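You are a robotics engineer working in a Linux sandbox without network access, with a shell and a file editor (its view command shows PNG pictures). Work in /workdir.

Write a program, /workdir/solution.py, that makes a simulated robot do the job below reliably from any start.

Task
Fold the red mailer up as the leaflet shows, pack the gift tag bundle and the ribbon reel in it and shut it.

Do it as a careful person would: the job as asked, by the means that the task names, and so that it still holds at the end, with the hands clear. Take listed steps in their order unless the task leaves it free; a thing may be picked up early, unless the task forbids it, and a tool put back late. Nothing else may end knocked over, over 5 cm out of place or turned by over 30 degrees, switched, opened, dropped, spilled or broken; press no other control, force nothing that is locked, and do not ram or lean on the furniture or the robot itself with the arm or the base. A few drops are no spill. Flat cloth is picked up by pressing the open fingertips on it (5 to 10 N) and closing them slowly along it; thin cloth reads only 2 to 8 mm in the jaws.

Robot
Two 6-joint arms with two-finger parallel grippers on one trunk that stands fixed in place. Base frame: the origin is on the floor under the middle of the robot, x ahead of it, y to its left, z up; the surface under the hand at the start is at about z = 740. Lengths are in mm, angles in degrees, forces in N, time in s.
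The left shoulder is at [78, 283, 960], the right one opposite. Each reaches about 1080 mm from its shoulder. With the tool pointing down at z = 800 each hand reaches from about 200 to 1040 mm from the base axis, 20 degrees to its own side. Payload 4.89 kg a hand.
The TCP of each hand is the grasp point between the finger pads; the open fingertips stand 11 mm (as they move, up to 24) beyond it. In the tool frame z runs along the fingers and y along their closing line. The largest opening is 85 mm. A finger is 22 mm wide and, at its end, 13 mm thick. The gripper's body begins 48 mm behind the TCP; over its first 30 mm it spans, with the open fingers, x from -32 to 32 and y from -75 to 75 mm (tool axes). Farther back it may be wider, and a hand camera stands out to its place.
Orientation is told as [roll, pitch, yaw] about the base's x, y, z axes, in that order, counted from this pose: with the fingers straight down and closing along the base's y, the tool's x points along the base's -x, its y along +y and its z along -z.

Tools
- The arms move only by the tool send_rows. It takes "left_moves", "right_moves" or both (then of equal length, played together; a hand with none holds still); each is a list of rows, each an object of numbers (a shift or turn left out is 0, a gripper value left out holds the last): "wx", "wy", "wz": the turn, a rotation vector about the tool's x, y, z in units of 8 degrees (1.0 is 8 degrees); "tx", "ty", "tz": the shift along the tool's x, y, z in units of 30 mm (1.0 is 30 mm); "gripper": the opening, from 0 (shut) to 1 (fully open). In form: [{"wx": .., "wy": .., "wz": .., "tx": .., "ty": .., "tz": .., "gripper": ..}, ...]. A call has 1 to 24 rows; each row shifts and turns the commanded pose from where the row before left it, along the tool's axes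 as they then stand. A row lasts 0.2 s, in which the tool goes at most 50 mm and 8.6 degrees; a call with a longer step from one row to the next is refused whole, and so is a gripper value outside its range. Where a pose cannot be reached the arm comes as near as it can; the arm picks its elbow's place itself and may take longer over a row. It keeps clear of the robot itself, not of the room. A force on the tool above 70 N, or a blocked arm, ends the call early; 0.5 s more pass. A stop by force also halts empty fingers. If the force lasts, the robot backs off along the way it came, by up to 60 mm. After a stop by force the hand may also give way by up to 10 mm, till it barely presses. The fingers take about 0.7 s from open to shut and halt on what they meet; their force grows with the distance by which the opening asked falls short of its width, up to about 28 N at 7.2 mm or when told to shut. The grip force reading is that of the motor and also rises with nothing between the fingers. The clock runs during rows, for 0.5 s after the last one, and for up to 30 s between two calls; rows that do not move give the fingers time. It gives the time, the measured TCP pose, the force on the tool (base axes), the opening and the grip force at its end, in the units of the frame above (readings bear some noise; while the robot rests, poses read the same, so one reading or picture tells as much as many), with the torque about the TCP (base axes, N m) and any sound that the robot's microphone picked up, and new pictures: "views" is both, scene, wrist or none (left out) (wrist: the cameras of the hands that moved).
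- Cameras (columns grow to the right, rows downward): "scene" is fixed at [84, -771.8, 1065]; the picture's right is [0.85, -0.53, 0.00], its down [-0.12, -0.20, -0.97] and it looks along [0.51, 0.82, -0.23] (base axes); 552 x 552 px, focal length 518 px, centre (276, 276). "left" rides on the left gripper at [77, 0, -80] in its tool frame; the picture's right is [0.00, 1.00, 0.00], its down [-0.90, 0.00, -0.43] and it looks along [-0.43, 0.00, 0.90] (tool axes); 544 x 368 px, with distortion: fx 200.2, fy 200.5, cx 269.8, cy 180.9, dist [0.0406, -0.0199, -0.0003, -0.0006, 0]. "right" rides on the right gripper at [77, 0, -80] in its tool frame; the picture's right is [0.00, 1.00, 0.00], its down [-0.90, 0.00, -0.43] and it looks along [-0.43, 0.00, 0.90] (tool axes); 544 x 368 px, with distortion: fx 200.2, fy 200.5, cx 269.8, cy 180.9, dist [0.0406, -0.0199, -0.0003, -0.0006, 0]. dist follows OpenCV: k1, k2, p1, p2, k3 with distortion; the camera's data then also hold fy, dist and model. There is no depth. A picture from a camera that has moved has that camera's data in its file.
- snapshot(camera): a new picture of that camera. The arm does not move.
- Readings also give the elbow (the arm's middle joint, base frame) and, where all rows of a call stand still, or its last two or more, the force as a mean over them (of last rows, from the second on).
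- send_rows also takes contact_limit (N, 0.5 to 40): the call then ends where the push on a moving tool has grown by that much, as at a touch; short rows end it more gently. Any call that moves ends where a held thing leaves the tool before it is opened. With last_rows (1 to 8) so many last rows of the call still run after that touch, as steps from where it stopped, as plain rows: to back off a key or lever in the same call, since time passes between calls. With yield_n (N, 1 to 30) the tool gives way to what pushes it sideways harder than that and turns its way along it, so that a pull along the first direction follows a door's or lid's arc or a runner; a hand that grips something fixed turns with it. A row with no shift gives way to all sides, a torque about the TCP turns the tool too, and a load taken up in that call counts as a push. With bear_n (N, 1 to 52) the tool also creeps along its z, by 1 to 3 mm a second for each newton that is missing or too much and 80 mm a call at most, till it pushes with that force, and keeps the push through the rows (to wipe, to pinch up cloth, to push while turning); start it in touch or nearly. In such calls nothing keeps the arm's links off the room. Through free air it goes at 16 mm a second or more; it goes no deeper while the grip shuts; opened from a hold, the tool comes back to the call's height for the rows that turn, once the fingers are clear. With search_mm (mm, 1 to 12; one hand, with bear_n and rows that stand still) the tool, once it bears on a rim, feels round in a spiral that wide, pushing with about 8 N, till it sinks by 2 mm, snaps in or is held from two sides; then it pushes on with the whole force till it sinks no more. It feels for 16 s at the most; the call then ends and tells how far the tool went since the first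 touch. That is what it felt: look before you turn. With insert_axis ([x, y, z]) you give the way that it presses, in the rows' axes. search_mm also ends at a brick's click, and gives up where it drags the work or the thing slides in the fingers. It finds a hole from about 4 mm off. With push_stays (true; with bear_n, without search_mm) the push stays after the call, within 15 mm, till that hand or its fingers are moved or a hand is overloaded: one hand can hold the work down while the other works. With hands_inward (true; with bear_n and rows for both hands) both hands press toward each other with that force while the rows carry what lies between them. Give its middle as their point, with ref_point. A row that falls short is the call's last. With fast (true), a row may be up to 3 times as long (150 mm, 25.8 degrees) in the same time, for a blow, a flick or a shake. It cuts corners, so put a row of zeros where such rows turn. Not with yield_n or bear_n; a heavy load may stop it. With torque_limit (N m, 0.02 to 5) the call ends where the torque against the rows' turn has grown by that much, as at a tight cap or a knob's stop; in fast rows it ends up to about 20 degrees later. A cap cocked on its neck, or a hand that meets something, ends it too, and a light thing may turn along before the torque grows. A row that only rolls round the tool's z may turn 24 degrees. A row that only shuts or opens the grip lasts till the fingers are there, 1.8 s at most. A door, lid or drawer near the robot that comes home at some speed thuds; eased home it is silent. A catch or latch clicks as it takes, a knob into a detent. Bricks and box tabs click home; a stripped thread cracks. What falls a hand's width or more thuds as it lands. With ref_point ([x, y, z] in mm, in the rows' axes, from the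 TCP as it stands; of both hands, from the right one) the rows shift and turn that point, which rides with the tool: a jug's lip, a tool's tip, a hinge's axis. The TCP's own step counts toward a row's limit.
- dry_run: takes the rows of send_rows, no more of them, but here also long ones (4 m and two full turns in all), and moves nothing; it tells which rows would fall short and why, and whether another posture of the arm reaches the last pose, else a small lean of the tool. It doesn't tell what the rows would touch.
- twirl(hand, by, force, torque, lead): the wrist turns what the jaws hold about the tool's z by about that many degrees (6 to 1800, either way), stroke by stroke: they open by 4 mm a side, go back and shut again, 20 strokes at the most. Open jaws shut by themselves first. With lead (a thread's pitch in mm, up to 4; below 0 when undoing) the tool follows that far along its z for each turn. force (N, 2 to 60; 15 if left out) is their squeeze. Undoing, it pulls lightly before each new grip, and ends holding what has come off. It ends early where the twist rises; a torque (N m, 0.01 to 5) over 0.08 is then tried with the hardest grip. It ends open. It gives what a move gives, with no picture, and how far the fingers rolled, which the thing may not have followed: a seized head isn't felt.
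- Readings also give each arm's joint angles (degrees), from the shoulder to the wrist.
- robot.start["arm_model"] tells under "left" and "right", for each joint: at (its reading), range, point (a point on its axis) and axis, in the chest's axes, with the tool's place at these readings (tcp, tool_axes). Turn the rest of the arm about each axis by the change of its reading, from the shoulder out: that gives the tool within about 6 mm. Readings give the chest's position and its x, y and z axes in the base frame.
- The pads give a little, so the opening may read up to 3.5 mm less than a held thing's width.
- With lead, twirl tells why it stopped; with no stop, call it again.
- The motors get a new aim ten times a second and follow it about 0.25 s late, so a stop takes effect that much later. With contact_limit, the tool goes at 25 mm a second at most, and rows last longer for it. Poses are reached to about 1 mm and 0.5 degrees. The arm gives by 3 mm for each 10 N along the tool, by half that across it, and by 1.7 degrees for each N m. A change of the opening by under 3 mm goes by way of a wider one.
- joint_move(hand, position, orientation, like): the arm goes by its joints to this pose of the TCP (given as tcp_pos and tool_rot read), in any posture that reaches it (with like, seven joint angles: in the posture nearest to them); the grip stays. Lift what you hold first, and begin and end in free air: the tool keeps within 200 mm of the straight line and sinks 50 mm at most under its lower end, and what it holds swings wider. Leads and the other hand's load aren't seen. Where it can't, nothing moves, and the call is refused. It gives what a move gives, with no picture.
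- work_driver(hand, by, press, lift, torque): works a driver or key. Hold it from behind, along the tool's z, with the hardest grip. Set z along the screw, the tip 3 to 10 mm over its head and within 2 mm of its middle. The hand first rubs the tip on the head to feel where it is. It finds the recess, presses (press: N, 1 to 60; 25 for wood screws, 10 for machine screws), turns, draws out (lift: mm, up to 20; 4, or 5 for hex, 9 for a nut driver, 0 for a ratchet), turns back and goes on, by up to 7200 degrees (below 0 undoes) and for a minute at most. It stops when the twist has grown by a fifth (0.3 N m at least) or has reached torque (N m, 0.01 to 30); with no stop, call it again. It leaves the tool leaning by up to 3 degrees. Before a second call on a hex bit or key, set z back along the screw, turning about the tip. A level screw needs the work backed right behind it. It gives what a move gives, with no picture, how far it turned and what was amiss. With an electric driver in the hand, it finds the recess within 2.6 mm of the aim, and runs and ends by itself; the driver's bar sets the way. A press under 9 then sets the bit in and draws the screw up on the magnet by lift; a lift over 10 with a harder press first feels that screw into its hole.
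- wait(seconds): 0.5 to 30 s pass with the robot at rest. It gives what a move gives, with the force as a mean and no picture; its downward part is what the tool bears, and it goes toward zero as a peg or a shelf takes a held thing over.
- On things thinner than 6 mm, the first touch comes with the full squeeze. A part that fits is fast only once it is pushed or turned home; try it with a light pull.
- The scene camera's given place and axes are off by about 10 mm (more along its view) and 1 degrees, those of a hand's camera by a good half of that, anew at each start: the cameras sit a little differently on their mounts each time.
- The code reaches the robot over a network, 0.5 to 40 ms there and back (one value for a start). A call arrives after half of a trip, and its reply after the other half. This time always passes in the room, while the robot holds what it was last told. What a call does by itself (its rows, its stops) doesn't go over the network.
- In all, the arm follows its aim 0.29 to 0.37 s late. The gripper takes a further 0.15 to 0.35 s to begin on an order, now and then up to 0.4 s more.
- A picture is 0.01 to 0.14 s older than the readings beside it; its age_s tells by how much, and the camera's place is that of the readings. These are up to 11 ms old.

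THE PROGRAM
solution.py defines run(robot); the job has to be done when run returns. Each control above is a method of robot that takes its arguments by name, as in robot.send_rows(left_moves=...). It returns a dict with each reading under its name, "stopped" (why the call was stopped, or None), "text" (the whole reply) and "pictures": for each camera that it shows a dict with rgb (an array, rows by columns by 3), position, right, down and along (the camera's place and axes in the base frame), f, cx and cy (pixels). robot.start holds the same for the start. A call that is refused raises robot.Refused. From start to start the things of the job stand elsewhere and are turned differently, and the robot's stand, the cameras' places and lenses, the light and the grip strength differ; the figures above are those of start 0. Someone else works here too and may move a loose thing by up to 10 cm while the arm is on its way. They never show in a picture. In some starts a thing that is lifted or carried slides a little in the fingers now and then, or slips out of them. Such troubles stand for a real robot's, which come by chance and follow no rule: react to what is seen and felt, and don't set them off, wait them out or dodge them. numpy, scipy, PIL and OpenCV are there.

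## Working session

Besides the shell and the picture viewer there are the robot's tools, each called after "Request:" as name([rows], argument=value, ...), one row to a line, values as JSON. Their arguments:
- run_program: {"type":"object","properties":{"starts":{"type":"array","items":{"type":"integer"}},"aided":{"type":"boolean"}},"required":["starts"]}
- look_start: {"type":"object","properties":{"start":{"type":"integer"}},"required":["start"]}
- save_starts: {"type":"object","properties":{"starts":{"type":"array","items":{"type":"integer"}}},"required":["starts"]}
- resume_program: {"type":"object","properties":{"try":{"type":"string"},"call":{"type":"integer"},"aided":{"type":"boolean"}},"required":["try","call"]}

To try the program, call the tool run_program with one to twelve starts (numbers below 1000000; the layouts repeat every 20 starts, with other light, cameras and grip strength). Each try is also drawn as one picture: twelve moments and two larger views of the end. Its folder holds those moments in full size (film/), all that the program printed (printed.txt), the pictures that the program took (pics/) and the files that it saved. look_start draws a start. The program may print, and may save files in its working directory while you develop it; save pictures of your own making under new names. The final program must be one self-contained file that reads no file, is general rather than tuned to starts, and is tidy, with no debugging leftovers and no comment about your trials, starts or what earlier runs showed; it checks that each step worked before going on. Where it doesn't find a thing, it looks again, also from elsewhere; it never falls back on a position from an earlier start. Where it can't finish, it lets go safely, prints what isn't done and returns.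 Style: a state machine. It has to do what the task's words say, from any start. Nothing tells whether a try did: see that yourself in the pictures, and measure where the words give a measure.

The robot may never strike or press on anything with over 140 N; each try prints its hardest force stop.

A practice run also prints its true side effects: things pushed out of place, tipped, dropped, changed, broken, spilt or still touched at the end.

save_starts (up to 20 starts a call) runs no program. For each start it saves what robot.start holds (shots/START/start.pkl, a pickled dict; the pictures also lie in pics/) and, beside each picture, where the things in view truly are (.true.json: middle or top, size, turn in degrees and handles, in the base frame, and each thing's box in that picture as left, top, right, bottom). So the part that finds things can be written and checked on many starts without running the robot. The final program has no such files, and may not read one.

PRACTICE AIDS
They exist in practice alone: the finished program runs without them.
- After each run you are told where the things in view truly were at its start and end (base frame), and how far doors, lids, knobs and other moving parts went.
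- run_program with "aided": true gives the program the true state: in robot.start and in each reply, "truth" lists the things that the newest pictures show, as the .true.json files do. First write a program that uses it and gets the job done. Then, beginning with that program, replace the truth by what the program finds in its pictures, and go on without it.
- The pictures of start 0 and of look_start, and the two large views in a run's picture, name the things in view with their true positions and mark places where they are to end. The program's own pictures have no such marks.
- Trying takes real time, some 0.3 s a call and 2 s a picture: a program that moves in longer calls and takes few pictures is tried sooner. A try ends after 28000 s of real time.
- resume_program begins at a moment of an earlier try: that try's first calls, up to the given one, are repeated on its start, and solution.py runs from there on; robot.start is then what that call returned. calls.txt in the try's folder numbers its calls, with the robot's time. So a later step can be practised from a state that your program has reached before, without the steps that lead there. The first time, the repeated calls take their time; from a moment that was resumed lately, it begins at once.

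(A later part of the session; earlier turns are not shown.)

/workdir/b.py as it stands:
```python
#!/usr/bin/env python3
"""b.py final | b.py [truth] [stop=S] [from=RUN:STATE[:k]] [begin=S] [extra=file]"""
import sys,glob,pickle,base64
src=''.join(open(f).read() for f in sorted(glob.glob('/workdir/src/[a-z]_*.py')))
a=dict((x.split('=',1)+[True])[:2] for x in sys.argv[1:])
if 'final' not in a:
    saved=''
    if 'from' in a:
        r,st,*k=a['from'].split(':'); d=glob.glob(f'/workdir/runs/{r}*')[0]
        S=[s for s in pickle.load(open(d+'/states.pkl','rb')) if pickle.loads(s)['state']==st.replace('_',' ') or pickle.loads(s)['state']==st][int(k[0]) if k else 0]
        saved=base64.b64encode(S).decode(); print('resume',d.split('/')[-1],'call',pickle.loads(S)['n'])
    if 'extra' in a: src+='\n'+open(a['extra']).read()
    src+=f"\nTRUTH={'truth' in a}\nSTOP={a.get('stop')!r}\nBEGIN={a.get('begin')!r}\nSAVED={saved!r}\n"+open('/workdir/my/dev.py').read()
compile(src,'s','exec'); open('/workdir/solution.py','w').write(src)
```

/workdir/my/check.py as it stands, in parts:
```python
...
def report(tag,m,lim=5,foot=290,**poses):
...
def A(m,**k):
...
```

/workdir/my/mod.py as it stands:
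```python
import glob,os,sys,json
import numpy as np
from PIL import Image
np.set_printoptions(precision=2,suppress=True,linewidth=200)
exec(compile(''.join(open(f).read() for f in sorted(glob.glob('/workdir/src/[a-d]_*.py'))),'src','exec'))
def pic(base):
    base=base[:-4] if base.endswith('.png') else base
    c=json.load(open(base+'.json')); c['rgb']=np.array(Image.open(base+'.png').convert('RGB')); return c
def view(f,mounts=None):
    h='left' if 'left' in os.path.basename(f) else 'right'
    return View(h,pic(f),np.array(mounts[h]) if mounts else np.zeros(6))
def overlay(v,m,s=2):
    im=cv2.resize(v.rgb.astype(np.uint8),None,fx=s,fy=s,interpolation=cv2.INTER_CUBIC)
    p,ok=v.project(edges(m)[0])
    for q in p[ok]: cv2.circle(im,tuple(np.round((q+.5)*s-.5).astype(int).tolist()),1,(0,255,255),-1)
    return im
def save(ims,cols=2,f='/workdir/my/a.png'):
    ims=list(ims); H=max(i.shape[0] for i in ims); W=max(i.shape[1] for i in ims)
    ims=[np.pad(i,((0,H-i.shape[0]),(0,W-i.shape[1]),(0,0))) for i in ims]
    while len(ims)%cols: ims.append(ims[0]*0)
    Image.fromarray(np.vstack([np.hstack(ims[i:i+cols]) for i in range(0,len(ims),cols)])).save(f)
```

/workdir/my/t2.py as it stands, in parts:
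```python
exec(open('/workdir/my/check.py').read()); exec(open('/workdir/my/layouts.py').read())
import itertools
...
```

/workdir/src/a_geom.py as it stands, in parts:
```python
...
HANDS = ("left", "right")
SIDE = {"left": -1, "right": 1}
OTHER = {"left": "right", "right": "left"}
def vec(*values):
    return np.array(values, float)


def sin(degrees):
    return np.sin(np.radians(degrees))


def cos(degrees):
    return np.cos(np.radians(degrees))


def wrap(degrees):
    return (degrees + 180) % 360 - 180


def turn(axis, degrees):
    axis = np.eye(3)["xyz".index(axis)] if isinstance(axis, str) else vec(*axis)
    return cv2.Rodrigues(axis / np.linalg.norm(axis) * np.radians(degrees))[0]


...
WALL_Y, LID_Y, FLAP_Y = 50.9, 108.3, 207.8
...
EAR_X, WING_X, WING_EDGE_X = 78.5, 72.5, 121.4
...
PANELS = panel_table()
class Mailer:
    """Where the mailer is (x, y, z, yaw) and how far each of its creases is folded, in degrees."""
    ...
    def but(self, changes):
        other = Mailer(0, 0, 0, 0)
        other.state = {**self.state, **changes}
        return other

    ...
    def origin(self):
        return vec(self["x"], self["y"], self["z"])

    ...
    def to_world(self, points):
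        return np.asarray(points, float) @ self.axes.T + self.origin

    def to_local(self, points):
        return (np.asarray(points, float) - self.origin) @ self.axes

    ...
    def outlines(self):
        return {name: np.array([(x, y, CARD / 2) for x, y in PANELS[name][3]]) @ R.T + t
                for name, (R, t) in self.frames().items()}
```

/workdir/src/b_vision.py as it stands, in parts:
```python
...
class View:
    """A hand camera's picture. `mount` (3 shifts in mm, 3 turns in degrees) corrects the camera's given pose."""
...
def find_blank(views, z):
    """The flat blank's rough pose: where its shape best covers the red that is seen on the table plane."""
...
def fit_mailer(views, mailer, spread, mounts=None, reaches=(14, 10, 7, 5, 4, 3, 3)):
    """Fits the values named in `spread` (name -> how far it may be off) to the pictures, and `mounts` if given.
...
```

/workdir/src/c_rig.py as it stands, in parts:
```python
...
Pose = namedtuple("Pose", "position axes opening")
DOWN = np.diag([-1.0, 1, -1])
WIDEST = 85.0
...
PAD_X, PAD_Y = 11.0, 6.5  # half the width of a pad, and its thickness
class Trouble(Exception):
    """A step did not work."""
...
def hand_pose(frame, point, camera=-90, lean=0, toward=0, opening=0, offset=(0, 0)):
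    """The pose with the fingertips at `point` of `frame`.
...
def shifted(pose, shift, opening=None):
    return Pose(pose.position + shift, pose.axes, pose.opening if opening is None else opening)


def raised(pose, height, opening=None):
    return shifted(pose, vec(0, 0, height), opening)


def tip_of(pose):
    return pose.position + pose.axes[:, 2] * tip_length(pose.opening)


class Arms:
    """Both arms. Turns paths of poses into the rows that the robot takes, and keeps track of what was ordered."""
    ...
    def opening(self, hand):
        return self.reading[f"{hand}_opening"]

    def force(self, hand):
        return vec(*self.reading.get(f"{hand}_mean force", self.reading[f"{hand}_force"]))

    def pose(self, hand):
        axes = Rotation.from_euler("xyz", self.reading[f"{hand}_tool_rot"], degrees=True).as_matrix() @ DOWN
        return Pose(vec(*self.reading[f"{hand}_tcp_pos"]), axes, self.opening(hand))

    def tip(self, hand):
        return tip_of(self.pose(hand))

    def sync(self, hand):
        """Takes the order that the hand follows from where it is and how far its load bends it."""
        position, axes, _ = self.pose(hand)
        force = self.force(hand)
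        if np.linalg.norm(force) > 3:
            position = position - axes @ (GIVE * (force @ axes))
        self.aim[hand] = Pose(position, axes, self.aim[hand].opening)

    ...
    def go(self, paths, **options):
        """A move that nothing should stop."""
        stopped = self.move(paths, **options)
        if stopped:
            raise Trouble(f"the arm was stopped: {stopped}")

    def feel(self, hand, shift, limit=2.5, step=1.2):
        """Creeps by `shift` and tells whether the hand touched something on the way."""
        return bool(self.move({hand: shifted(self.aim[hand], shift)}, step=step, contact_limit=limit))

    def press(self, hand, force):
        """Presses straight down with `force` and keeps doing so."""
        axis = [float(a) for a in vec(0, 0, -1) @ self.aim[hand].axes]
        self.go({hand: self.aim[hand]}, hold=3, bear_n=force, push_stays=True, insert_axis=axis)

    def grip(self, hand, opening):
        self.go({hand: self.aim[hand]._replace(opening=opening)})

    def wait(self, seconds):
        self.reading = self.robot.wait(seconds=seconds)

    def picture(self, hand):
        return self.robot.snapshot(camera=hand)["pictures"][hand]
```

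```bash
cd /workdir; cat > src/d_job.py <<'EOF'


# ------------------------------------------------------------------------------------------------ the job
TABLE_Z = 740.0
FACING = -90  # the mailer's yaw with its front wall toward the robot
WALL = LID_Y - WALL_Y
FIRST = "survey"


def bench(x, y):
    """A frame on the table with the axes of a mailer that faces the robot."""
    return Mailer(x, y, TABLE_Z, FACING)


def heading(hand, degrees):
    """A heading that is given for the right side, mirrored for the left."""
    return degrees if hand == "right" else 180 - degrees


def twist(pose):
    """The heading of the hand's camera in the base frame, 0 to 360: the wrist cannot pass through 0."""
    quaternion = Rotation.from_matrix(pose.axes @ DOWN).as_quat()
    return (np.degrees(2 * np.arctan2(quaternion[2], quaternion[3])) + 180) % 360


def halfway(a, b):
    upright = turn("z", (twist(a) + twist(b)) / 2 + 180) @ DOWN
    half = Rotation.from_matrix(a.axes.T @ b.axes).as_rotvec() / 2
    axes = upright if abs(twist(a) - twist(b)) > 120 else a.axes @ cv2.Rodrigues(half)[0]
    return Pose((a.position + b.position) / 2, axes, b.opening)


class Job:
    def __init__(self, robot):
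        self.arms = Arms(robot)
        self.mounts = {hand: np.zeros(6) for hand in HANDS}
        self.mailer = None
        self.edge = 435
        self.items = {}

    def step(self, state):
        return getattr(self, state)()

    # ---- getting about
    def ceiling(self):
        return max(outline[:, 2].max() for outline in self.mailer.outlines().values()) + 35

    def travel(self, goals, **options):
        """Leads each hand through the free air above the mailer to its goal, or along its list of them."""
        paths = {}
        for hand, goal in goals.items():
            goal = [goal] if isinstance(goal, Pose) else goal
            up, over = (raised(pose, max(0, self.ceiling() - tip_of(pose)[2])) for pose in (self.arms.aim[hand], goal[0]))
            paths[hand] = [up, halfway(up, over), over, *goal]
        self.arms.go(paths, hold=2, **options)
        for hand in goals:
            self.arms.sync(hand)

    def at(self, point, **options):
        return hand_pose(self.mailer, point, **options)

    def crease(self, x, y, turned):
        """A frame at a point of the flat blank, turned so that the panel to be folded lies along its -Y."""
        return Mailer(*self.mailer.to_world((x, y, 0)), self.mailer["yaw"] + turned)

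    # ---- looking
    def views(self, hands=HANDS):
        return [View(hand, self.arms.picture(hand), self.mounts[hand]) for hand in hands]

    def locate(self, views, creases=()):
        spread = {"x": 8, "y": 8, "yaw": 3, **{name: 15 for name in creases}}
        self.mailer, count = fit_mailer(views, self.mailer, spread)
        return count

    def inspect(self, expected):
        """Looks at the mailer from both sides; `expected` tells how its creases should have changed."""
        self.mailer = self.mailer.but(expected)
        frame = bench(*self.mailer.origin[:2])
        height = max(130, self.ceiling() - TABLE_Z)
        self.travel({hand: hand_pose(frame, (125 * s, 10, height), heading(hand, -50), 10, heading(hand, -50), WIDEST)
                     for hand, s in SIDE.items()})
        self.locate(self.views(), creases=[name for name in expected if name in PANELS])

    def survey(self):
        frame = bench(570, 0)
        self.arms.go({hand: hand_pose(frame, (190 * s, 0, 330), lean=8, toward=90, opening=WIDEST)
                      for hand, s in SIDE.items()}, hold=2)
        views = self.views()
        self.mailer = find_blank(views, TABLE_Z)
        frame = bench(*self.mailer.to_world((0, 50, 0))[:2])
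        for x, y, camera, lean in ((125, -10, -90, 10), (110, -20, -10, 0)):
            self.arms.go({hand: hand_pose(frame, (x * s, y, 160), heading(hand, camera), lean, 90, WIDEST)
                          for hand, s in SIDE.items()}, hold=2)
            views += self.views()
        self.mailer, count = fit_mailer(views, self.mailer, {"x": 20, "y": 20, "yaw": 5}, self.mounts,
                                        (20, 14, 10, 7, 5, 4, 3, 3))
        return "clear_bench"

    # ---- the two things to pack
    def find_item(self, name):
        t = self.arms.robot.T[{"bundle": "gift tag bundle", "reel": "ribbon reel"}[name]]
        return Mailer(*t["centre"][:2], TABLE_Z, t["yaw"] if name == "bundle" else 0)

    def pick(self, hand, name):
        item, width = self.find_item(name), {"bundle": 44, "reel": 52}[name]
        camera = min((0, 180), key=lambda c: abs(wrap(item["yaw"] + c - 180))) if name == "bundle" else 180
        grasp = hand_pose(item, (0, 0, 4), camera, opening=width)
        self.travel({hand: grasp._replace(opening=WIDEST)})
        self.arms.grip(hand, width - 10)
        self.arms.go({hand: raised(self.arms.aim[hand], 50)})

    def clear_bench(self):
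        for name, hand, y in (("bundle", "left", 330), ("reel", "right", -310)):
            self.pick(hand, name)
            goal = hand_pose(bench(self.edge + 70, y), (0, 0, 4.5), opening=self.arms.opening(hand))
            self.travel({hand: goal._replace(opening=self.arms.aim[hand].opening)})
            self.arms.grip(hand, WIDEST)
            self.arms.go({hand: raised(self.arms.aim[hand], 100)})
        return "fold_front"

    # ---- folding
    def pry(self, hand, frame, length, until=40):
        """Lifts the flat panel along the -Y of `frame` by pressing on its edge and swinging that up."""
        def at(radius, angle, floor=0):
            return hand_pose(frame, (0, -radius * cos(angle), radius * sin(angle) + floor), offset=(-PAD_X, 0))

        self.arms.go({hand: at(length + 5, 0, 4)}, hold=2)
        self.arms.feel(hand, vec(0, 0, -6))
        floor = frame.to_local(self.arms.tip(hand))[2]
        if not self.arms.feel(hand, frame.axes @ vec(0, 9, 0), limit=3):
            raise Trouble("no edge was felt")
        edge = -frame.to_local(self.arms.tip(hand))[1] - PAD_X
        angles = [0, 0, 3, 8, 14, *range(20, until, 7), until]
        self.arms.go({hand: [at(edge - 3, angle, floor) for angle in angles]})

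    def fold_front(self):
        m = self.mailer
        worker = "left" if sin(m["yaw"] - 90) > 0 else "right"
        holder = OTHER[worker]
        side = "right" if m.to_local(vec(60, -420 * SIDE[holder], TABLE_Z))[0] > 0 else "left"
        s, way = SIDE[side], heading(side, 45)
        self.travel({holder: self.at((35 * s, 42, 5), camera=way, lean=30, toward=way, offset=(PAD_X, 0)),
                     worker: hand_pose(self.crease(-20 * s, -WALL_Y, 0), (0, -WALL - 16, 45))})
        self.arms.press(holder, 30)
        self.locate(self.views())
        frame = self.crease(-20 * s, -WALL_Y, 0)
        self.pry(worker, frame, WALL)
        path = [(-50, 27), (-30, 27), (0, 27), (15, 30), (27, 26), (33, 23)]
        self.arms.go({worker: [hand_pose(frame, (0, y, z), offset=(-PAD_X, 0)) for y, z in path]}, step=10)
        self.arms.wait(12)
        self.arms.go({worker: [hand_pose(frame, (0, y, z), offset=(-PAD_X, 0)) for y, z in ((15, 38), (-25, 45))]}, step=15)
        self.inspect({"front": 80})
        return "place"

    def place(self):
        m = self.mailer
        start = (m["yaw"] - FACING + 180) % 360 - 180
        hand = "left" if m.to_world((0, -WALL_Y, 0))[1] > 0 else "right"
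        camera = 0 if start < 0 else 180
        angle = m["front"]

        def pinch(frame, opening):
            point = (0, -WALL_Y - 22 * cos(angle), 22 * sin(angle))
            return hand_pose(frame, point, camera, 90 - angle, -90)._replace(opening=opening)

        self.travel({OTHER[hand]: self.rest(OTHER[hand])})
        self.travel({hand: pinch(m, 40)})
        self.arms.grip(hand, 0)
        goal = vec(self.edge + 80, 0)
        shares = np.linspace(0, 1, 12)
        path = [pinch(Mailer(*(m.origin[:2] + t * (goal - m.origin[:2])), TABLE_Z, FACING + (1 - t) * start), 0) for t in shares]
        self.arms.go({hand: path}, step=20, spin=5)
        self.arms.grip(hand, 40)
        self.inspect({"x": goal[0], "y": goal[1], "yaw": FACING, "front": angle})
        return "raise_wing"

    def rest(self, hand):
        return hand_pose(bench(self.edge + 80, 0), (330 * SIDE[hand], 0, 180), opening=WIDEST)

    def raise_wing(self):
        self.travel({"left": self.at((-10, 165, 5), camera=180, lean=15, toward=180, offset=(PAD_X, 0)),
                     "right": hand_pose(self.crease(WING_X, 168, 90), (0, -65, 45))})
        self.arms.press("left", 30)
        self.locate(self.views())
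        frame = self.crease(WING_X, 168, 90)
        self.pry("right", frame, WING_EDGE_X - WING_X, until=48)
        self.arms.go({"right": [hand_pose(frame, (0, y, z), offset=(-PAD_X, 0)) for y, z in ((-20, 30), (-45, 35))]}, step=15)
        self.inspect({"right wing": 28})
        return "raise_lid"

    def lid_pose(self, x, radius, angle, lean=55):
        point = (x, WALL_Y + radius * cos(angle), radius * sin(angle))
        return self.at(point, camera=-90, lean=lean, toward=0, offset=(PAD_X, 0))

    def raise_lid(self):
        def under(x, y, z):
            return self.at((x, y, z), camera=-90, lean=55, toward=0)

        self.travel({"left": self.at((-30, 0, 5), camera=180, lean=35, toward=180, offset=(PAD_X, 0)),
                     "right": under(135, 160, 30)})
        self.arms.press("left", 20)
        self.locate(self.views(), creases=["right wing"])
        path = [under(135, 160, 8), under(105, 160, 8), under(90, 160, 12), under(62, 158, 26)]
        path += [self.lid_pose(62, 110, angle) for angle in range(20, 96, 10)]
        self.arms.go({"right": path}, step=12)
        self.arms.wait(2)
        self.arms.go({"right": [self.lid_pose(62, 100, angle) for angle in (75, 60, 45, 30)]}, step=20)
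        self.arms.wait(1)
        return "fold_back"

    def fold_back(self):
        return None
EOF
./b.py truth; python3 - <<'EOF'
exec(open('/workdir/my/check.py').read())
m=Mailer(515,0,740,-90).but({'front':80}); hp=hand_pose
cr=lambda x,y,t: Mailer(*m.to_world((x,y,0)),-90+t)
report('wing',m,left=hp(m,(-10,165,2),camera=180,lean=15,toward=180,offset=(11,0)),right=hp(cr(72.5,168,90),(0,-49,0),offset=(-11,0)))
report('wing2',A(m,R_wing=55),left=hp(m,(-10,165,2),camera=180,lean=15,toward=180,offset=(11,0)),right=hp(cr(72.5,168,90),(0,-20,30),offset=(-11,0)))
H=hp(m,(-30,0,2),camera=180,lean=35,toward=180,offset=(11,0))
for p in((135,160,8),(105,160,8)): report('under',A(m,R_wing=28),left=H,right=hp(m,p,camera=-90,lean=55,toward=0))
for a in(20,40,60,80,90): report(f'lid{a}',A(m,R_wing=35,back=a),left=H,right=hp(m,(62,50.9+110*cos(a),110*sin(a)),camera=-90,lean=55,toward=0,offset=(-11,0)))
EOF
```

```text
wing: [L pad:lid=0 pad:table=2] [R pad:R_wing=-1 pad:table=0]
wing2: [L pad:lid=0 pad:table=2] [R pad:R_wing=-4 back:R_wing=-4] ARMS box/box=33
under: [L link:front=-4 body:L_front_ear=-0 pad:base=1 pad:table=2] [R link:table=-22 back:table=1 pad:table=3 body:table=4]
under: [L link:front=-4 body:L_front_ear=-0 pad:base=1 pad:table=2] [R link:table=-22 back:R_wing=-2 pad:R_wing=-1 back:table=1 pad:table=3 body:table=4]
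lid20: [L link:front=-4 body:L_front_ear=-0 pad:base=1 pad:table=2] [R knuckle:R_wing=-8 lobe:R_wing=-5 back:R_wing=-4 pad:lid=-3 back:lid=-2 pad:R_wing=-2]
lid40: [L link:front=-4 body:L_front_ear=-0 pad:base=1 pad:table=2] [R knuckle:R_wing=-8 lobe:R_wing=-7 back:R_wing=-4 pad:R_wing=-3 pad:lid=-3 back:lid=-2]
lid60: [L link:front=-4 body:L_front_ear=-0 link:back=1 pad:base=1 pad:table=2 link:lid=4] [R knuckle:R_wing=-8 lobe:R_wing=-7 pad:R_wing=-4 back:R_wing=-4 pad:lid=-2 back:lid=-1]
lid80: [L link:lid=-9 link:L_wing=-9 link:back=-4 link:front=-4 body:L_back_ear=-0 body:L_front_ear=-0] [R knuckle:R_wing=-8 lobe:R_wing=-8 pad:R_wing=-4 back:R_wing=-4 pad:lid=-1 back:lid=2]
lid90: [L body:L_wing=-10 body:lid=-10 link:front=-4 body:L_back_ear=-1 body:L_front_ear=-0 pad:base=1] [R knuckle:R_wing=-7 lobe:R_wing=-6 pad:R_wing=-4 back:R_wing=-4 pad:lid=-1 link:flap=0]
```

```bash
cd /workdir; python3 - <<'EOF'
exec(open('/workdir/my/check.py').read())
m=Mailer(515,0,740,-90).but({'front':80}); hp=hand_pose
H=hp(m,(-30,-15,2),camera=-90,lean=15,toward=180,offset=(0,-6.5))
for p in((135,160,10),(105,160,10),(100,160,10)): report('under',A(m,R_wing=28),left=H,right=hp(m,p,camera=180,lean=55,toward=0))
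for lean in (55,62):
  for a in(10,20,40,60,80,90): report(f'lid{a}',A(m,R_wing=35,back=a),left=H,right=hp(m,(66,50.9+110*cos(a),110*sin(a)),camera=180+a,lean=lean,toward=0,offset=(11,0)))
H=hp(m,(-165,0,2),camera=180,lean=15,toward=180,opening=60,offset=(11,0))
for lean in (55,):
  for a in(45,60,80,100,120,142): report(f'back{a}',A(m,R_wing=35,back=a),left=H,right=hp(m,(66,50.9+78*cos(a),78*sin(a)),camera=180+min(a,90),lean=lean,toward=0,offset=(11,0)))
EOF
```

```text
under: [L pad:base=-2 pad:table=-1 back:base=1 back:table=2] [R pad:table=1]
under: [L pad:base=-2 pad:table=-1 back:base=1 back:table=2] [R pad:R_wing=-4 back:R_wing=-3 pad:table=1]
under: [L pad:base=-2 pad:table=-1 back:base=1 back:table=2] [R pad:R_wing=-4 back:R_wing=-4 pad:table=1]
lid10: [L pad:base=-2 pad:table=-1 back:base=1 back:table=2] [R knuckle:R_wing=-8 lobe:R_wing=-7 pad:lid=-4 pad:R_wing=-4 back:lid=-1 back:R_wing=-1]
lid20: [L pad:base=-2 pad:table=-1 back:base=1 back:table=2] [R knuckle:R_wing=-8 lobe:R_wing=-7 pad:R_wing=-4 pad:lid=-4 back:lid=-1 back:R_wing=-1]
lid40: [L pad:base=-2 pad:table=-1 back:base=1 back:table=2] [R knuckle:R_wing=-8 lobe:R_wing=-4 pad:lid=-4 pad:R_wing=-3 back:R_wing=-1 back:lid=-1]
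lid60: [L pad:base=-2 pad:table=-1 back:base=1 back:table=2] [R knuckle:R_wing=-4 pad:R_wing=-3 pad:lid=-3 lobe:R_wing=-1 back:lid=-0 back:R_wing=-0]
lid80: [L pad:base=-2 pad:table=-1 back:base=1 back:table=2] [R pad:lid=-2 pad:R_wing=-2 knuckle:R_wing=0 back:lid=2 back:R_wing=2 lobe:R_wing=2]
lid90: [L pad:base=-2 pad:table=-1 back:base=1 back:table=2] [R pad:lid=-1 pad:R_wing=-1 back:lid=3 back:R_wing=3 knuckle:R_wing=3 link:flap=3]
lid10: [L pad:base=-2 pad:table=-1 back:base=1 back:table=2] [R knuckle:R_wing=-6 pad:lid=-3 pad:R_wing=-3 lobe:R_wing=-2 pad:table=-1 back:lid=0 armlow=55]
lid20: [L pad:base=-2 pad:table=-1 back:base=1 back:table=2] [R knuckle:R_wing=-6 pad:R_wing=-3 pad:lid=-3 lobe:R_wing=-2 back:lid=0 back:R_wing=0]
lid40: [L pad:base=-2 pad:table=-1 back:base=1 back:table=2] [R knuckle:R_wing=-4 pad:lid=-3 pad:R_wing=-3 lobe:R_wing=-1 back:lid=0 back:R_wing=0]
lid60: [L pad:base=-2 pad:table=-1 back:base=1 back:table=2] [R pad:lid=-2 pad:R_wing=-2 knuckle:R_wing=-2 back:lid=1 back:R_wing=1 lobe:R_wing=2]
lid80: [L pad:base=-2 pad:table=-1 back:base=1 back:table=2] [R pad:lid=-1 pad:R_wing=-1 back:R_wing=2 back:lid=2 knuckle:R_wing=2 lobe:R_wing=5]
lid90: [L pad:base=-2 pad:table=-1 back:base=1 back:table=2] [R pad:lid=-1 pad:R_wing=-1 back:lid=3 back:R_wing=3 knuckle:R_wing=5]
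back45: [L pad:L_inner=1 pad:table=2] [R knuckle:R_wing=-7 palm:R_wing=-6 lobe:R_wing=-4 pad:lid=-4 pad:R_wing=-3 back:R_wing=-1]
back60: [L pad:L_inner=1 pad:table=2] [R knuckle:R_wing=-4 pad:lid=-3 pad:R_wing=-3 lobe:R_wing=-3 palm:R_wing=-3 back:R_wing=-0]
back80: [L pad:L_inner=1 pad:table=2] [R pad:R_wing=-2 pad:lid=-2 link:flap=-0 lobe:R_wing=-0 knuckle:R_wing=0 back:R_wing=2]
back100: [L pad:L_inner=1 pad:table=2] [R pad:R_wing=-1 pad:lid=-1 back:R_wing=3 back:lid=3]
back120: [L pad:L_inner=1 pad:table=2] [R pad:lid=-2 pad:R_wing=-2 back:R_wing=1 back:lid=2]
back142: [L pad:L_inner=1 pad:table=2] [R pad:lid=-3 pad:R_wing=-2 back:R_wing=-0 back:lid=1 back:back=4]
```

```bash
cd /workdir; python3 - <<'EOF'
s=open('src/d_job.py').read()
i=s.index('    def lid_pose')
s=s[:i]+'''    def behind_lid(self, x, radius, angle):
        """The right hand reaching in from the side, with the flat of its fingers on the outside of the lid."""
        point = (x, WALL_Y + radius * cos(angle), radius * sin(angle))
        return self.at(point, camera=180 + min(angle, 90), lean=57, toward=0, offset=(PAD_X, 0))

    def raise_lid(self):
        def under(x, y, z):
            return self.at((x, y, z), camera=180, lean=57, toward=0)

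        self.travel({"left": self.at((-30, -15, 7), lean=15, toward=180), "right": under(140, 165, 30)})
        self.arms.press("left", 20)
        self.locate(self.views(), creases=["right wing"])
        path = [under(135, 165, 11), under(108, 165, 11)] + [self.behind_lid(x, 110, a) for x, a in ((90, 14), (72, 20))]
        path += [self.behind_lid(66, 105, angle) for angle in range(30, 96, 10)]
        self.arms.go({"right": path}, step=12)
        self.arms.wait(2)
        path = [self.behind_lid(66, 100, angle) for angle in (75, 60, 45, 30)] + [self.behind_lid(150, 100, 30)]
        self.arms.go({"right": path}, step=20)
        self.mailer = self.mailer.but({"back": 47})
        return "fold_back"

    def fold_back(self):
        self.travel({"left": self.at((-170, 0, 5), camera=180, lean=15, toward=180, opening=60, offset=(PAD_X, 0))})
        self.arms.press("left", 20)
        self.locate(self.views(), creases=["right wing", "back", "lid"])
        path = [self.behind_lid(66, 95, 30), *(self.behind_lid(66, 78, angle) for angle in (*range(45, 140, 10), 143))]
        self.arms.go({"right": path}, step=12)
        self.arms.wait(15)
        path = [self.behind_lid(66, 78, angle) for angle in (125, 105, 85, 65)] + [self.behind_lid(160, 78, 65)]
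        self.arms.go({"right": path}, step=20)
        self.inspect({"back": 80, "lid": 5, "right wing": 35})
        return "fold_ears"

    def fold_ears(self):
        return None
'''
open('src/d_job.py','w').write(s)
EOF
./b.py truth
```

```text
(no output)
```

Request:
run_program(starts=[17], aided=true)

```text
start 17: the program crashed; ended at 80 s after 37 calls; force stops 1, the hardest at 104 N; side effects: none; picture: runs/013_start17/film.png
truly, at the start (base frame, mm): red mailer middle [630.0, -1.0, 741.0], turned -81.0 degrees; gift tag bundle middle [768.0, 221.0, 748.0], turned 45.0 degrees; red mailer inside top [634.0, 0.0, 742.0], turned -81.0 degrees; ribbon reel middle [583.0, -248.0, 749.0], turned 157.0 degrees; red mailer left inner wall middle [604.0, 167.0, 741.0], turned to -0.0 degrees (shut 90.0, open 0.0); red mailer right inner wall middle [655.0, -170.0, 741.0], turned to -0.0 degrees (shut 90.0, open 0.0); red mailer left wall top middle [608.0, 138.0, 741.0], turned to -0.0 degrees (shut 90.0, open 0.0); red mailer right wall top middle [651.0, -140.0, 741.0], turned to -0.0 degrees (shut 90.0, open 0.0); red mailer left outer wall middle [613.0, 107.0, 741.0], turned to -0.0 degrees (shut 90.0, open 0.0); red mailer right outer wall middle [646.0, -109.0, 741.0], turned to -0.0 degrees (shut 90.0, open 0.0); red mailer left back ear middle [691.0, 110.0, 741.0], turned to 0.0 degrees (shut 90.0, open 0.0); red mailer left front ear middle [537.0, 87.0, 741.0], turned to -0.0 degrees (shut 90.0, open 0.0); red mailer right back ear middle [722.0, -89.0, 741.0], turned to 0.0 degrees (shut 90.0, open 0.0); red mailer right front ear middle [568.0, -112.0, 741.0], turned to -0.0 degrees (shut 90.0, open 0.0); red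 mailer left lid wing middle [773.0, 115.0, 741.0], turned to 0.0 degrees (shut 90.0, open 0.0); red mailer right lid wing middle [801.0, -70.0, 741.0], turned to 0.0 degrees (shut 90.0, open 0.0)
truly, at the end (base frame, mm): red mailer middle [630.0, -1.0, 741.0], turned -82.0 degrees; gift tag bundle middle [506.0, 330.0, 748.0], turned 0.0 degrees; red mailer inside top [634.0, 0.0, 742.0], turned -82.0 degrees; ribbon reel middle [507.0, -310.0, 749.0], turned 157.0 degrees; red mailer front wall middle [552.0, -12.0, 741.0], turned to -0.0 degrees (shut 90.0, open 0.0); red mailer right front ear middle [568.0, -112.0, 741.0], turned to -0.0 degrees (shut 90.0, open 0.0); red mailer left front ear middle [539.0, 87.0, 741.0], turned to 0.0 degrees (shut 90.0, open 0.0); red mailer right outer wall middle [647.0, -109.0, 741.0], turned to 0.0 degrees (shut 90.0, open 0.0); red mailer left outer wall middle [614.0, 108.0, 741.0], turned to 0.1 degrees (shut 90.0, open 0.0); red mailer right wall top middle [651.0, -140.0, 741.0], turned to -0.0 degrees (shut 90.0, open 0.0); red mailer left wall top middle [610.0, 138.0, 741.0], turned to -0.0 degrees (shut 90.0, open 0.0); red mailer back wall middle [709.0, 11.0, 741.0], turned to 0.0 degrees (shut 90.0, open 0.0); red mailer right inner wall middle [655.0, -169.0, 741.0], turned to -0.0 degrees (shut 90.0, open 0.0); red mailer right back ear middle [722.0, -89.0, 741.0], turned to 0.0 degrees (shut 90.0, open 0.0); red mailer left inner wall middle [606.0, 168.0, 741.0], turned to -0.0 degrees (shut 90.0, open 0.0); red mailer left back ear middle [693.0, 110.0, 741.0], turned to 0.1 degrees (shut 90.0, open 0.0)
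truly, parts that move: red mailer left inner wall turns from 90 (shut) to 0 (open) degrees: -0 at the start, -0 to -0 on the way, -0 at the end; red mailer right inner wall turns from 90 (shut) to 0 (open) degrees: -0 at the start, -0 to -0 on the way, -0 at the end; red mailer left wall top turns from 90 (shut) to 0 (open) degrees: -0 at the start, -0 to -0 on the way, -0 at the end; red mailer right wall top turns from 90 (shut) to 0 (open) degrees: -0 at the start, -0 to -0 on the way, -0 at the end; red mailer left outer wall turns from 90 (shut) to 0 (open) degrees: -0 at the start, -0 to 0.1 on the way, 0.1 at the end; red mailer right outer wall turns from 90 (shut) to 0 (open) degrees: -0 at the start, -0 to -0 on the way, 0 at the end; red mailer left back ear turns from 90 (shut) to 0 (open) degrees: 0 at the start, 0 to 0.1 on the way, 0.1 at the end; red mailer left front ear turns from 90 (shut) to 0 (open) degrees: -0 at the start, -0 to -0 on the way, 0 at the end
2,160.1)o85
== clear_bench at call 9
#10 15s travel<pick L(-196,172,15.3)o85
#11 17s grip<pick L(-196,172,4.3)o44
#12 18s pick<clear_bench L(-197,171,52.4)o44 BUN[769, 221, 796, 45, 0]
#13 21s travel<clear_bench L(-346,-72,4.8)o44 BUN[506, 330, 748, 0, 0]
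#14 22s grip<clear_bench L(-346,-72,16.0)o85
#15 24s clear_bench L(-346,-71,114.5)o85
#16 27s travel<pick R(236,-86,15.9)o85
#17 29s grip<pick R(236,-86,6.3)o52
#18 30s pick<clear_bench R(235,-86,55.0)o52 REEL[582, -247, 798, 157, 0]
#19 32s travel<clear_bench R(286,-171,5.6)o52 F(0.2,-0.9,6.1) REEL[507, -310, 749, 157, 0]
#20 34s grip<clear_bench R(286,-171,15.5)o85
#21 35s clear_bench R(286,-169,113.0)o85
== fold_front at call 21
#22 40s travel<fold_front L(-29,35,10.2)o0 R(19,-125,42.5)o0
#23 42s press<fold_front L(-29,35,6.6)o0 F(-2.4,-5.3,19.6)
   locate #25 319 0.3s err(-0.9,-0.3,-0.5) 
#26 43s pry<fold_front R(20,-125,4.5)o0
#27 45s feel<pry R(18,-126,-0.3)o0 STOP
#28 46s feel<pry R(18,-125,-0.4)o0 STOP
#29 48s pry<fold_front R(21,-109,38.4)o0 F(-0.8,0.4,1.0)
#30 51s fold_front R(21,-30,23.1)o0
#31 63s wait<fold_front L(-30,35,6.5)o0 F(-1.8,-5.8,29.2) R(21,-30,23.1)o0
#32 66s fold_front R(22,-87,44.7)o0
#33 71s travel<inspect L(-124,26,124.0)o85 R(127,-8,129.0)o85
   locate #35 441 0.5s err(-0.9,0.1,0.3) front:90/-0
== place at call 35
#36 74s travel<place L(-342,-68,179.2)o85
#37 80s travel<place R(8,-79,55.2)o38 F(1.0,-0.2,1.3) STOP:stopped in row 24 (right hand): the force on the tool passed its limit at 104 N (the readings are from after t
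TRUE 
Traceback (most recent call last):
  File "solution.py", line 797, in run
    state = job.step(state)
  File "solution.py", line 481, in step
    return getattr(self, state)()
           ~~~~~~~~~~~~~~~~~~~~^^
  File "solution.py", line 606, in place
    self.travel({hand: pinch(m, 40)})
    ~~~~~~~~~~~^^^^^^^^^^^^^^^^^^^^^^
  File "solution.py", line 494, in travel
    self.arms.go(paths, hold=2, **options)
    ~~~~~~~~~~~~^^^^^^^^^^^^^^^^^^^^^^^^^^
  File "solution.py", line 421, in go
    raise Trouble(f"the arm was stopped: {stopped}")
<run_path>.Trouble: the arm was stopped: stopped in row 24 (right hand): the force on the tool passed its limit at 104 N (the readings are from after the stop); the commanded pose is now the measured one
```

```bash
cd /workdir; python3 - <<'EOF'
s=open('src/d_job.py').read()
a=s.index('        self.arms.go({hand: at(length + 5, 0, 4)}, hold=2)'); b=s.index('    def fold_front')
s=s[:a]+'''        self.arms.go({hand: at(length + 5, 0, 4)}, hold=2)
        self.arms.feel(hand, vec(0, 0, -6))
        floor = frame.to_local(self.arms.tip(hand))[2] + 0.2
        for depth in (2, 4, 6):
            self.arms.go({hand: at(length - depth, 0, floor)}, step=3, hold=2)
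            push = -self.arms.force(hand) @ frame.axes[:, 1]
            if push > 3:
                break
        else:
            raise Trouble("no edge was felt")
        edge = -frame.to_local(self.arms.tip(hand))[1] - PAD_X + 0.1 * push
        self.arms.go({hand: at(edge + 4, 0, floor)}, hold=2)
        self.arms.sync(hand)
        angles = [0, 0, 0, 3, 8, 14, *range(20, until, 7), until]
        self.arms.go({hand: [at(edge, 0, floor), *(at(edge - 3.3, angle, floor) for angle in angles)]})

'''+s[b:]
s=s.replace('''        self.inspect({"front": 80})
''','''        self.inspect({"front": 80})
        if self.mailer["front"] < 60:
            raise Trouble("the front wall does not stand")
''')
open('src/d_job.py','w').write(s)
EOF
./b.py truth from=013:fold_front
```

```text
resume 013_start17 call 21
```

Request:
resume_program(try="013_start17", call=21, aided=true)

```text
start 17: the program crashed; ended at 72 s after 15 calls; force stops 0; side effects: none; picture: runs/014_start17/film.png
truly, at the start (base frame, mm): red mailer middle [630.0, -1.0, 741.0], turned -81.0 degrees; gift tag bundle middle [768.0, 221.0, 748.0], turned 45.0 degrees; red mailer inside top [634.0, 0.0, 742.0], turned -81.0 degrees; ribbon reel middle [583.0, -248.0, 749.0], turned 157.0 degrees; red mailer left inner wall middle [604.0, 167.0, 741.0], turned to -0.0 degrees (shut 90.0, open 0.0); red mailer right inner wall middle [655.0, -170.0, 741.0], turned to -0.0 degrees (shut 90.0, open 0.0); red mailer left wall top middle [608.0, 138.0, 741.0], turned to -0.0 degrees (shut 90.0, open 0.0); red mailer right wall top middle [651.0, -140.0, 741.0], turned to -0.0 degrees (shut 90.0, open 0.0); red mailer left outer wall middle [613.0, 107.0, 741.0], turned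 to -0.0 degrees (shut 90.0, open 0.0); red mailer right outer wall middle [646.0, -109.0, 741.0], turned to -0.0 degrees (shut 90.0, open 0.0); red mailer left back ear middle [691.0, 110.0, 741.0], turned to 0.0 degrees (shut 90.0, open 0.0); red mailer left front ear middle [537.0, 87.0, 741.0], turned to -0.0 degrees (shut 90.0, open 0.0); red mailer right back ear middle [722.0, -89.0, 741.0], turned to 0.0 degrees (shut 90.0, open 0.0); red mailer right front ear middle [568.0, -112.0, 741.0], turned to -0.0 degrees (shut 90.0, open 0.0); red mailer left lid wing middle [773.0, 115.0, 741.0], turned to 0.0 degrees (shut 90.0, open 0.0); red mailer right lid wing middle [801.0, -70.0, 741.0], turned to 0.0 degrees (shut 90.0, open 0.0)
truly, at the end (base frame, mm): red mailer middle [632.0, -1.0, 741.0], turned -81.0 degrees; gift tag bundle middle [506.0, 330.0, 748.0], turned 0.0 degrees; red mailer inside top [636.0, -1.0, 742.0], turned -81.0 degrees; ribbon reel middle [507.0, -310.0, 749.0], turned 157.0 degrees; red mailer left outer wall middle [614.0, 107.0, 741.0], turned to 0.1 degrees (shut 90.0, open 0.0); red mailer left wall top middle [609.0, 137.0, 741.0], turned to -0.0 degrees (shut 90.0, open 0.0); red mailer right wall top middle [654.0, -140.0, 741.0], turned to -0.0 degrees (shut 90.0, open 0.0); red mailer right outer wall middle [649.0, -109.0, 741.0], turned to 0.0 degrees (shut 90.0, open 0.0); red mailer left inner wall middle [604.0, 167.0, 741.0], turned to -0.0 degrees (shut 90.0, open 0.0); red mailer left back ear middle [692.0, 110.0, 741.0], turned to 0.1 degrees (shut 90.0, open 0.0); red mailer right inner wall middle [659.0, -170.0, 741.0], turned to -0.0 degrees (shut 90.0, open 0.0); red mailer right front ear middle [572.0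, -113.0, 747.0], turned to -0.0 degrees (shut 90.0, open 0.0); red mailer left front ear middle [540.0, 86.0, 747.0], turned to 0.0 degrees (shut 90.0, open 0.0); red mailer right back ear middle [724.0, -88.0, 741.0], turned to 0.0 degrees (shut 90.0, open 0.0); red mailer back wall middle [710.0, 11.0, 741.0], turned to 0.0 degrees (shut 90.0, open 0.0); red mailer left lid wing middle [774.0, 116.0, 741.0], turned to -0.0 degrees (shut 90.0, open 0.0)
truly, parts that move: red mailer left inner wall turns from 90 (shut) to 0 (open) degrees: -0 at the start, -0 to -0 on the way, -0 at the end; red mailer right inner wall turns from 90 (shut) to 0 (open) degrees: -0 at the start, -0 to -0 on the way, -0 at the end; red mailer left wall top turns from 90 (shut) to 0 (open) degrees: -0 at the start, -0 to -0 on the way, -0 at the end; red mailer right wall top turns from 90 (shut) to 0 (open) degrees: -0 at the start, -0 to -0 on the way, -0 at the end; red mailer left outer wall turns from 90 (shut) to 0 (open) degrees: -0 at the start, -0 to 0.1 on the way, 0.1 at the end; red mailer right outer wall turns from 90 (shut) to 0 (open) degrees: -0 at the start, -0 to -0 on the way, 0 at the end; red mailer left back ear turns from 90 (shut) to 0 (open) degrees: 0 at the start, 0 to 0.1 on the way, 0.1 at the end; red mailer left front ear turns from 90 (shut) to 0 (open) degrees: -0 at the start, -0 to -0 on the way, 0 at the end
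== fold_front at call 21
#22 40s travel<fold_front L(-29,35,10.6)o0 R(20,-125,42.6)o0
#23 42s press<fold_front L(-29,36,6.7)o0 F(-2.6,-5.2,19.9)
   locate #25 309 0.2s err(-1.1,-0.1,-0.5) 
#26 43s pry<fold_front R(19,-124,4.2)o0
#27 45s feel<pry R(18,-126,0.0)o0 STOP
#28 46s pry<fold_front R(20,-119,0.0)o0 F(-0.0,-3.1,0.5)
#29 48s pry<fold_front R(20,-122,0.3)o0
#30 50s pry<fold_front R(20,-107,34.8)o0 F(2.3,-7.1,3.2) front=38 M[632, -1, 741, -81, 0]
#31 54s fold_front R(19,-31,21.0)o0 front=14
#32 66s wait<fold_front L(-30,35,6.6)o0 F(-1.9,-4.1,30.8) R(19,-31,21.2)o0
#33 68s fold_front R(20,-90,44.2)o0
#34 72s travel<inspect L(-123,27,122.9)o85 R(124,-10,127.6)o85
   locate #36 442 0.3s err(-1.0,-0.1,0.1) front:88/14
TRUE front=14
Traceback (most recent call last):
  File "solution.py", line 806, in run
    state = job.step(state)
  File "solution.py", line 481, in step
    return getattr(self, state)()
           ~~~~~~~~~~~~~~~~~~~~^^
  File "solution.py", line 600, in fold_front
    raise Trouble("the front wall does not stand")
<run_path>.Trouble: the front wall does not stand
```

```bash
cd /workdir; sed -i 's/path = \[(-50, 27), (-30, 27), (0, 27), (15, 30), (27, 26), (33, 23)\]/path = [(-30, 33), (0, 33), (15, 31), (27, 26), (33, 23)]/' src/d_job.py; ./b.py truth from=013:fold_front
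```

```text
resume 013_start17 call 21
```

Request:
resume_program(try="013_start17", call=21, aided=true)

```text
start 17: the program crashed; ended at 73 s after 16 calls; force stops 0; side effects: none; picture: runs/015_start17/film.png
truly, at the start (base frame, mm): red mailer middle [630.0, -1.0, 741.0], turned -81.0 degrees; gift tag bundle middle [768.0, 221.0, 748.0], turned 45.0 degrees; red mailer inside top [634.0, 0.0, 742.0], turned -81.0 degrees; ribbon reel middle [583.0, -248.0, 749.0], turned 157.0 degrees; red mailer left inner wall middle [604.0, 167.0, 741.0], turned to -0.0 degrees (shut 90.0, open 0.0); red mailer right inner wall middle [655.0, -170.0, 741.0], turned to -0.0 degrees (shut 90.0, open 0.0); red mailer left wall top middle [608.0, 138.0, 741.0], turned to -0.0 degrees (shut 90.0, open 0.0); red mailer right wall top middle [651.0, -140.0, 741.0], turned to -0.0 degrees (shut 90.0, open 0.0); red mailer left outer wall middle [613.0, 107.0, 741.0], turned to -0.0 degrees (shut 90.0, open 0.0); red mailer right outer wall middle [646.0, -109.0, 741.0], turned to -0.0 degrees (shut 90.0, open 0.0); red mailer left back ear middle [691.0, 110.0, 741.0], turned to 0.0 degrees (shut 90.0, open 0.0); red mailer left front ear middle [537.0, 87.0, 741.0], turned to -0.0 degrees (shut 90.0, open 0.0); red mailer right back ear middle [722.0, -89.0, 741.0], turned to 0.0 degrees (shut 90.0, open 0.0); red mailer right front ear middle [568.0, -112.0, 741.0], turned to -0.0 degrees (shut 90.0, open 0.0); red mailer left lid wing middle [773.0, 115.0, 741.0], turned to 0.0 degrees (shut 90.0, open 0.0); red mailer right lid wing middle [801.0, -70.0, 741.0], turned to 0.0 degrees (shut 90.0, open 0.0)
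truly, at the end (base frame, mm): red mailer middle [635.0, -1.0, 741.0], turned -80.0 degrees; gift tag bundle middle [506.0, 330.0, 748.0], turned 0.0 degrees; red mailer inside top [639.0, 0.0, 742.0], turned -80.0 degrees; ribbon reel middle [507.0, -310.0, 749.0], turned 157.0 degrees; red mailer left wall top middle [611.0, 137.0, 742.0], turned to -0.0 degrees (shut 90.0, open 0.0); red mailer left outer wall middle [616.0, 107.0, 741.0], turned to 0.5 degrees (shut 90.0, open 0.0); red mailer left inner wall middle [606.0, 167.0, 742.0], turned to -0.0 degrees (shut 90.0, open 0.0); red mailer right wall top middle [659.0, -139.0, 741.0], turned to -0.1 degrees (shut 90.0, open 0.0); red mailer right outer wall middle [654.0, -109.0, 741.0], turned to 0.2 degrees (shut 90.0, open 0.0); red mailer left back ear middle [694.0, 112.0, 741.0], turned to 0.5 degrees (shut 90.0, open 0.0); red mailer right inner wall middle [664.0, -169.0, 741.0], turned to -0.1 degrees (shut 90.0, open 0.0); red mailer right front ear middle [576.0, -113.0, 747.0], turned to -0.0 degrees (shut 90.0, open 0.0); red mailer left front ear middle [542.0, 85.0, 747.0], turned to 0.0 degrees (shut 90.0, open 0.0); red mailer right back ear middle [729.0, -87.0, 741.0], turned to 0.3 degrees (shut 90.0, open 0.0); red mailer back wall middle [713.0, 13.0, 741.0], turned to 0.1 degrees (shut 90.0, open 0.0); red mailer left lid wing middle [776.0, 119.0, 741.0], turned to -0.0 degrees (shut 90.0, open 0.0)
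truly, parts that move: red mailer left inner wall turns from 90 (shut) to 0 (open) degrees: -0 at the start, -0 to -0 on the way, -0 at the end; red mailer right inner wall turns from 90 (shut) to 0 (open) degrees: -0 at the start, -0.1 to -0 on the way, -0.1 at the end; red mailer left wall top turns from 90 (shut) to 0 (open) degrees: -0 at the start, -0 to -0 on the way, -0 at the end; red mailer right wall top turns from 90 (shut) to 0 (open) degrees: -0 at the start, -0.1 to -0 on the way, -0.1 at the end; red mailer left outer wall turns from 90 (shut) to 0 (open) degrees: -0 at the start, -0 to 0.7 on the way, 0.5 at the end; red mailer right outer wall turns from 90 (shut) to 0 (open) degrees: -0 at the start, -0 to 0.3 on the way, 0.2 at the end; red mailer left back ear turns from 90 (shut) to 0 (open) degrees: 0 at the start, 0 to 0.5 on the way, 0.5 at the end; red mailer left front ear turns from 90 (shut) to 0 (open) degrees: -0 at the start, -0 to -0 on the way, 0 at the end
== fold_front at call 21
#22 40s travel<fold_front L(-29,35,10.6)o0 R(20,-125,42.6)o0
#23 42s press<fold_front L(-29,36,6.7)o0 F(-2.6,-5.2,19.9)
   locate #25 296 0.3s err(-1.1,-0.1,-0.6) 
#26 43s pry<fold_front R(19,-125,4.4)o0
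#27 45s feel<pry R(18,-125,-0.3)o0 F(0.8,0.8,1.4) STOP
#28 46s pry<fold_front R(21,-119,-0.2)o0 F(0.4,-3.0,0.6)
#29 48s pry<fold_front R(21,-119,-0.3)o0 F(2.5,-6.8,0.6)
#30 49s pry<fold_front R(20,-123,0.1)o0
#31 52s pry<fold_front R(21,-107,34.1)o0 F(2.8,-10.4,3.8) front=37 M[632, -1, 741, -81, 0]
#32 54s fold_front R(18,-37,22.4)o0 front=13 M[636, -1, 741, -80, 0]
#33 67s wait<fold_front L(-30,34,6.3)o0 F(-2.3,3.5,30.7) R(18,-37,22.5)o0
#34 68s fold_front R(17,-95,45.4)o0
#35 73s travel<inspect L(-123,26,121.2)o85 R(126,-17,129.6)o85
   locate #37 434 0.4s err(-0.6,-0.1,-0.2) front:87/13
TRUE front=13
Traceback (most recent call last):
  File "solution.py", line 806, in run
    state = job.step(state)
  File "solution.py", line 481, in step
    return getattr(self, state)()
           ~~~~~~~~~~~~~~~~~~~~^^
  File "solution.py", line 600, in fold_front
    raise Trouble("the front wall does not stand")
<run_path>.Trouble: the front wall does not stand
```

```bash
cd /workdir; cat > L <<'EOF'
#!/bin/bash
# L [run prefix] [from-state]: print the log
d=$(ls -d runs/${1}* | tail -1); if [ -n "$2" ]; then sed -n "/== $2/,\$p" $d/printed.txt; else cat $d/printed.txt; fi | cut -c1-230
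EOF
chmod +x L; ./L 015 | head -n -12
```

```text
== fold_front at call 21
#22 40s travel<fold_front L(-29,35,10.6)o0 R(20,-125,42.6)o0
#23 42s press<fold_front L(-29,36,6.7)o0 F(-2.6,-5.2,19.9)
   locate #25 296 0.3s err(-1.1,-0.1,-0.6) 
#26 43s pry<fold_front R(19,-125,4.4)o0
#27 45s feel<pry R(18,-125,-0.3)o0 F(0.8,0.8,1.4) STOP
#28 46s pry<fold_front R(21,-119,-0.2)o0 F(0.4,-3.0,0.6)
#29 48s pry<fold_front R(21,-119,-0.3)o0 F(2.5,-6.8,0.6)
#30 49s pry<fold_front R(20,-123,0.1)o0
#31 52s pry<fold_front R(21,-107,34.1)o0 F(2.8,-10.4,3.8) front=37 M[632, -1, 741, -81, 0]
#32 54s fold_front R(18,-37,22.4)o0 front=13 M[636, -1, 741, -80, 0]
#33 67s wait<fold_front L(-30,34,6.3)o0 F(-2.3,3.5,30.7) R(18,-37,22.5)o0
#34 68s fold_front R(17,-95,45.4)o0
#35 73s travel<inspect L(-123,26,121.2)o85 R(126,-17,129.6)o85
   locate #37 434 0.4s err(-0.6,-0.1,-0.2) front:87/13
TRUE front=13
Traceback (most recent call last):
```

```bash
cd /workdir; python3 - <<'EOF'
s=open('src/d_job.py').read()
s=s.replace('''        self.arms.go({hand: [at(edge, 0, floor), *(at(edge - 3.3, angle, floor) for angle in angles)]})
''','''        path = [at(edge, 0, floor), *(at(edge - 3, angle, floor) for angle in angles)]
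        self.arms.go({hand: [*path, at(edge + 6, until - 12), at(edge + 6, 15)]})

    def rising(self, frame, length, start, until):
        """The flat of the fingers following the edge of a panel that has been pried up."""
        return [hand_pose(frame, (0, -(length - 0.5) * cos(a), max(3, length * sin(a) - 16)), offset=(-PAD_X, 0))
                for a in np.linspace(start, until, int((until - start) / 7) + 2)]
''')
s=s.replace('''        path = [(-30, 33), (0, 33), (15, 31), (27, 26), (33, 23)]
        self.arms.go({worker: [hand_pose(frame, (0, y, z), offset=(-PAD_X, 0)) for y, z in path]}, step=10)
''','''        path = [hand_pose(frame, (0, y, z), offset=(-PAD_X, 0)) for y, z in ((-62, 3), (0, 35), (15, 32), (27, 26), (34, 23))]
        self.arms.go({worker: [path[0], *self.rising(frame, WALL, 8, 65), *path[1:]]}, step=10)
''')
s=s.replace('''        self.arms.go({"right": [hand_pose(frame, (0, y, z), offset=(-PAD_X, 0)) for y, z in ((-20, 30), (-45, 35))]}, step=15)
''','''        path = self.rising(frame, WING_EDGE_X - WING_X, 8, 58)
        self.arms.go({"right": [shifted(path[0], -5 * frame.axes[:, 1]), *path, *path[::-2]]}, step=10)
''').replace(', until=48)',')')
open('src/d_job.py','w').write(s)
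EOF
./b.py truth from=013:fold_front
```

```text
resume 013_start17 call 21
```

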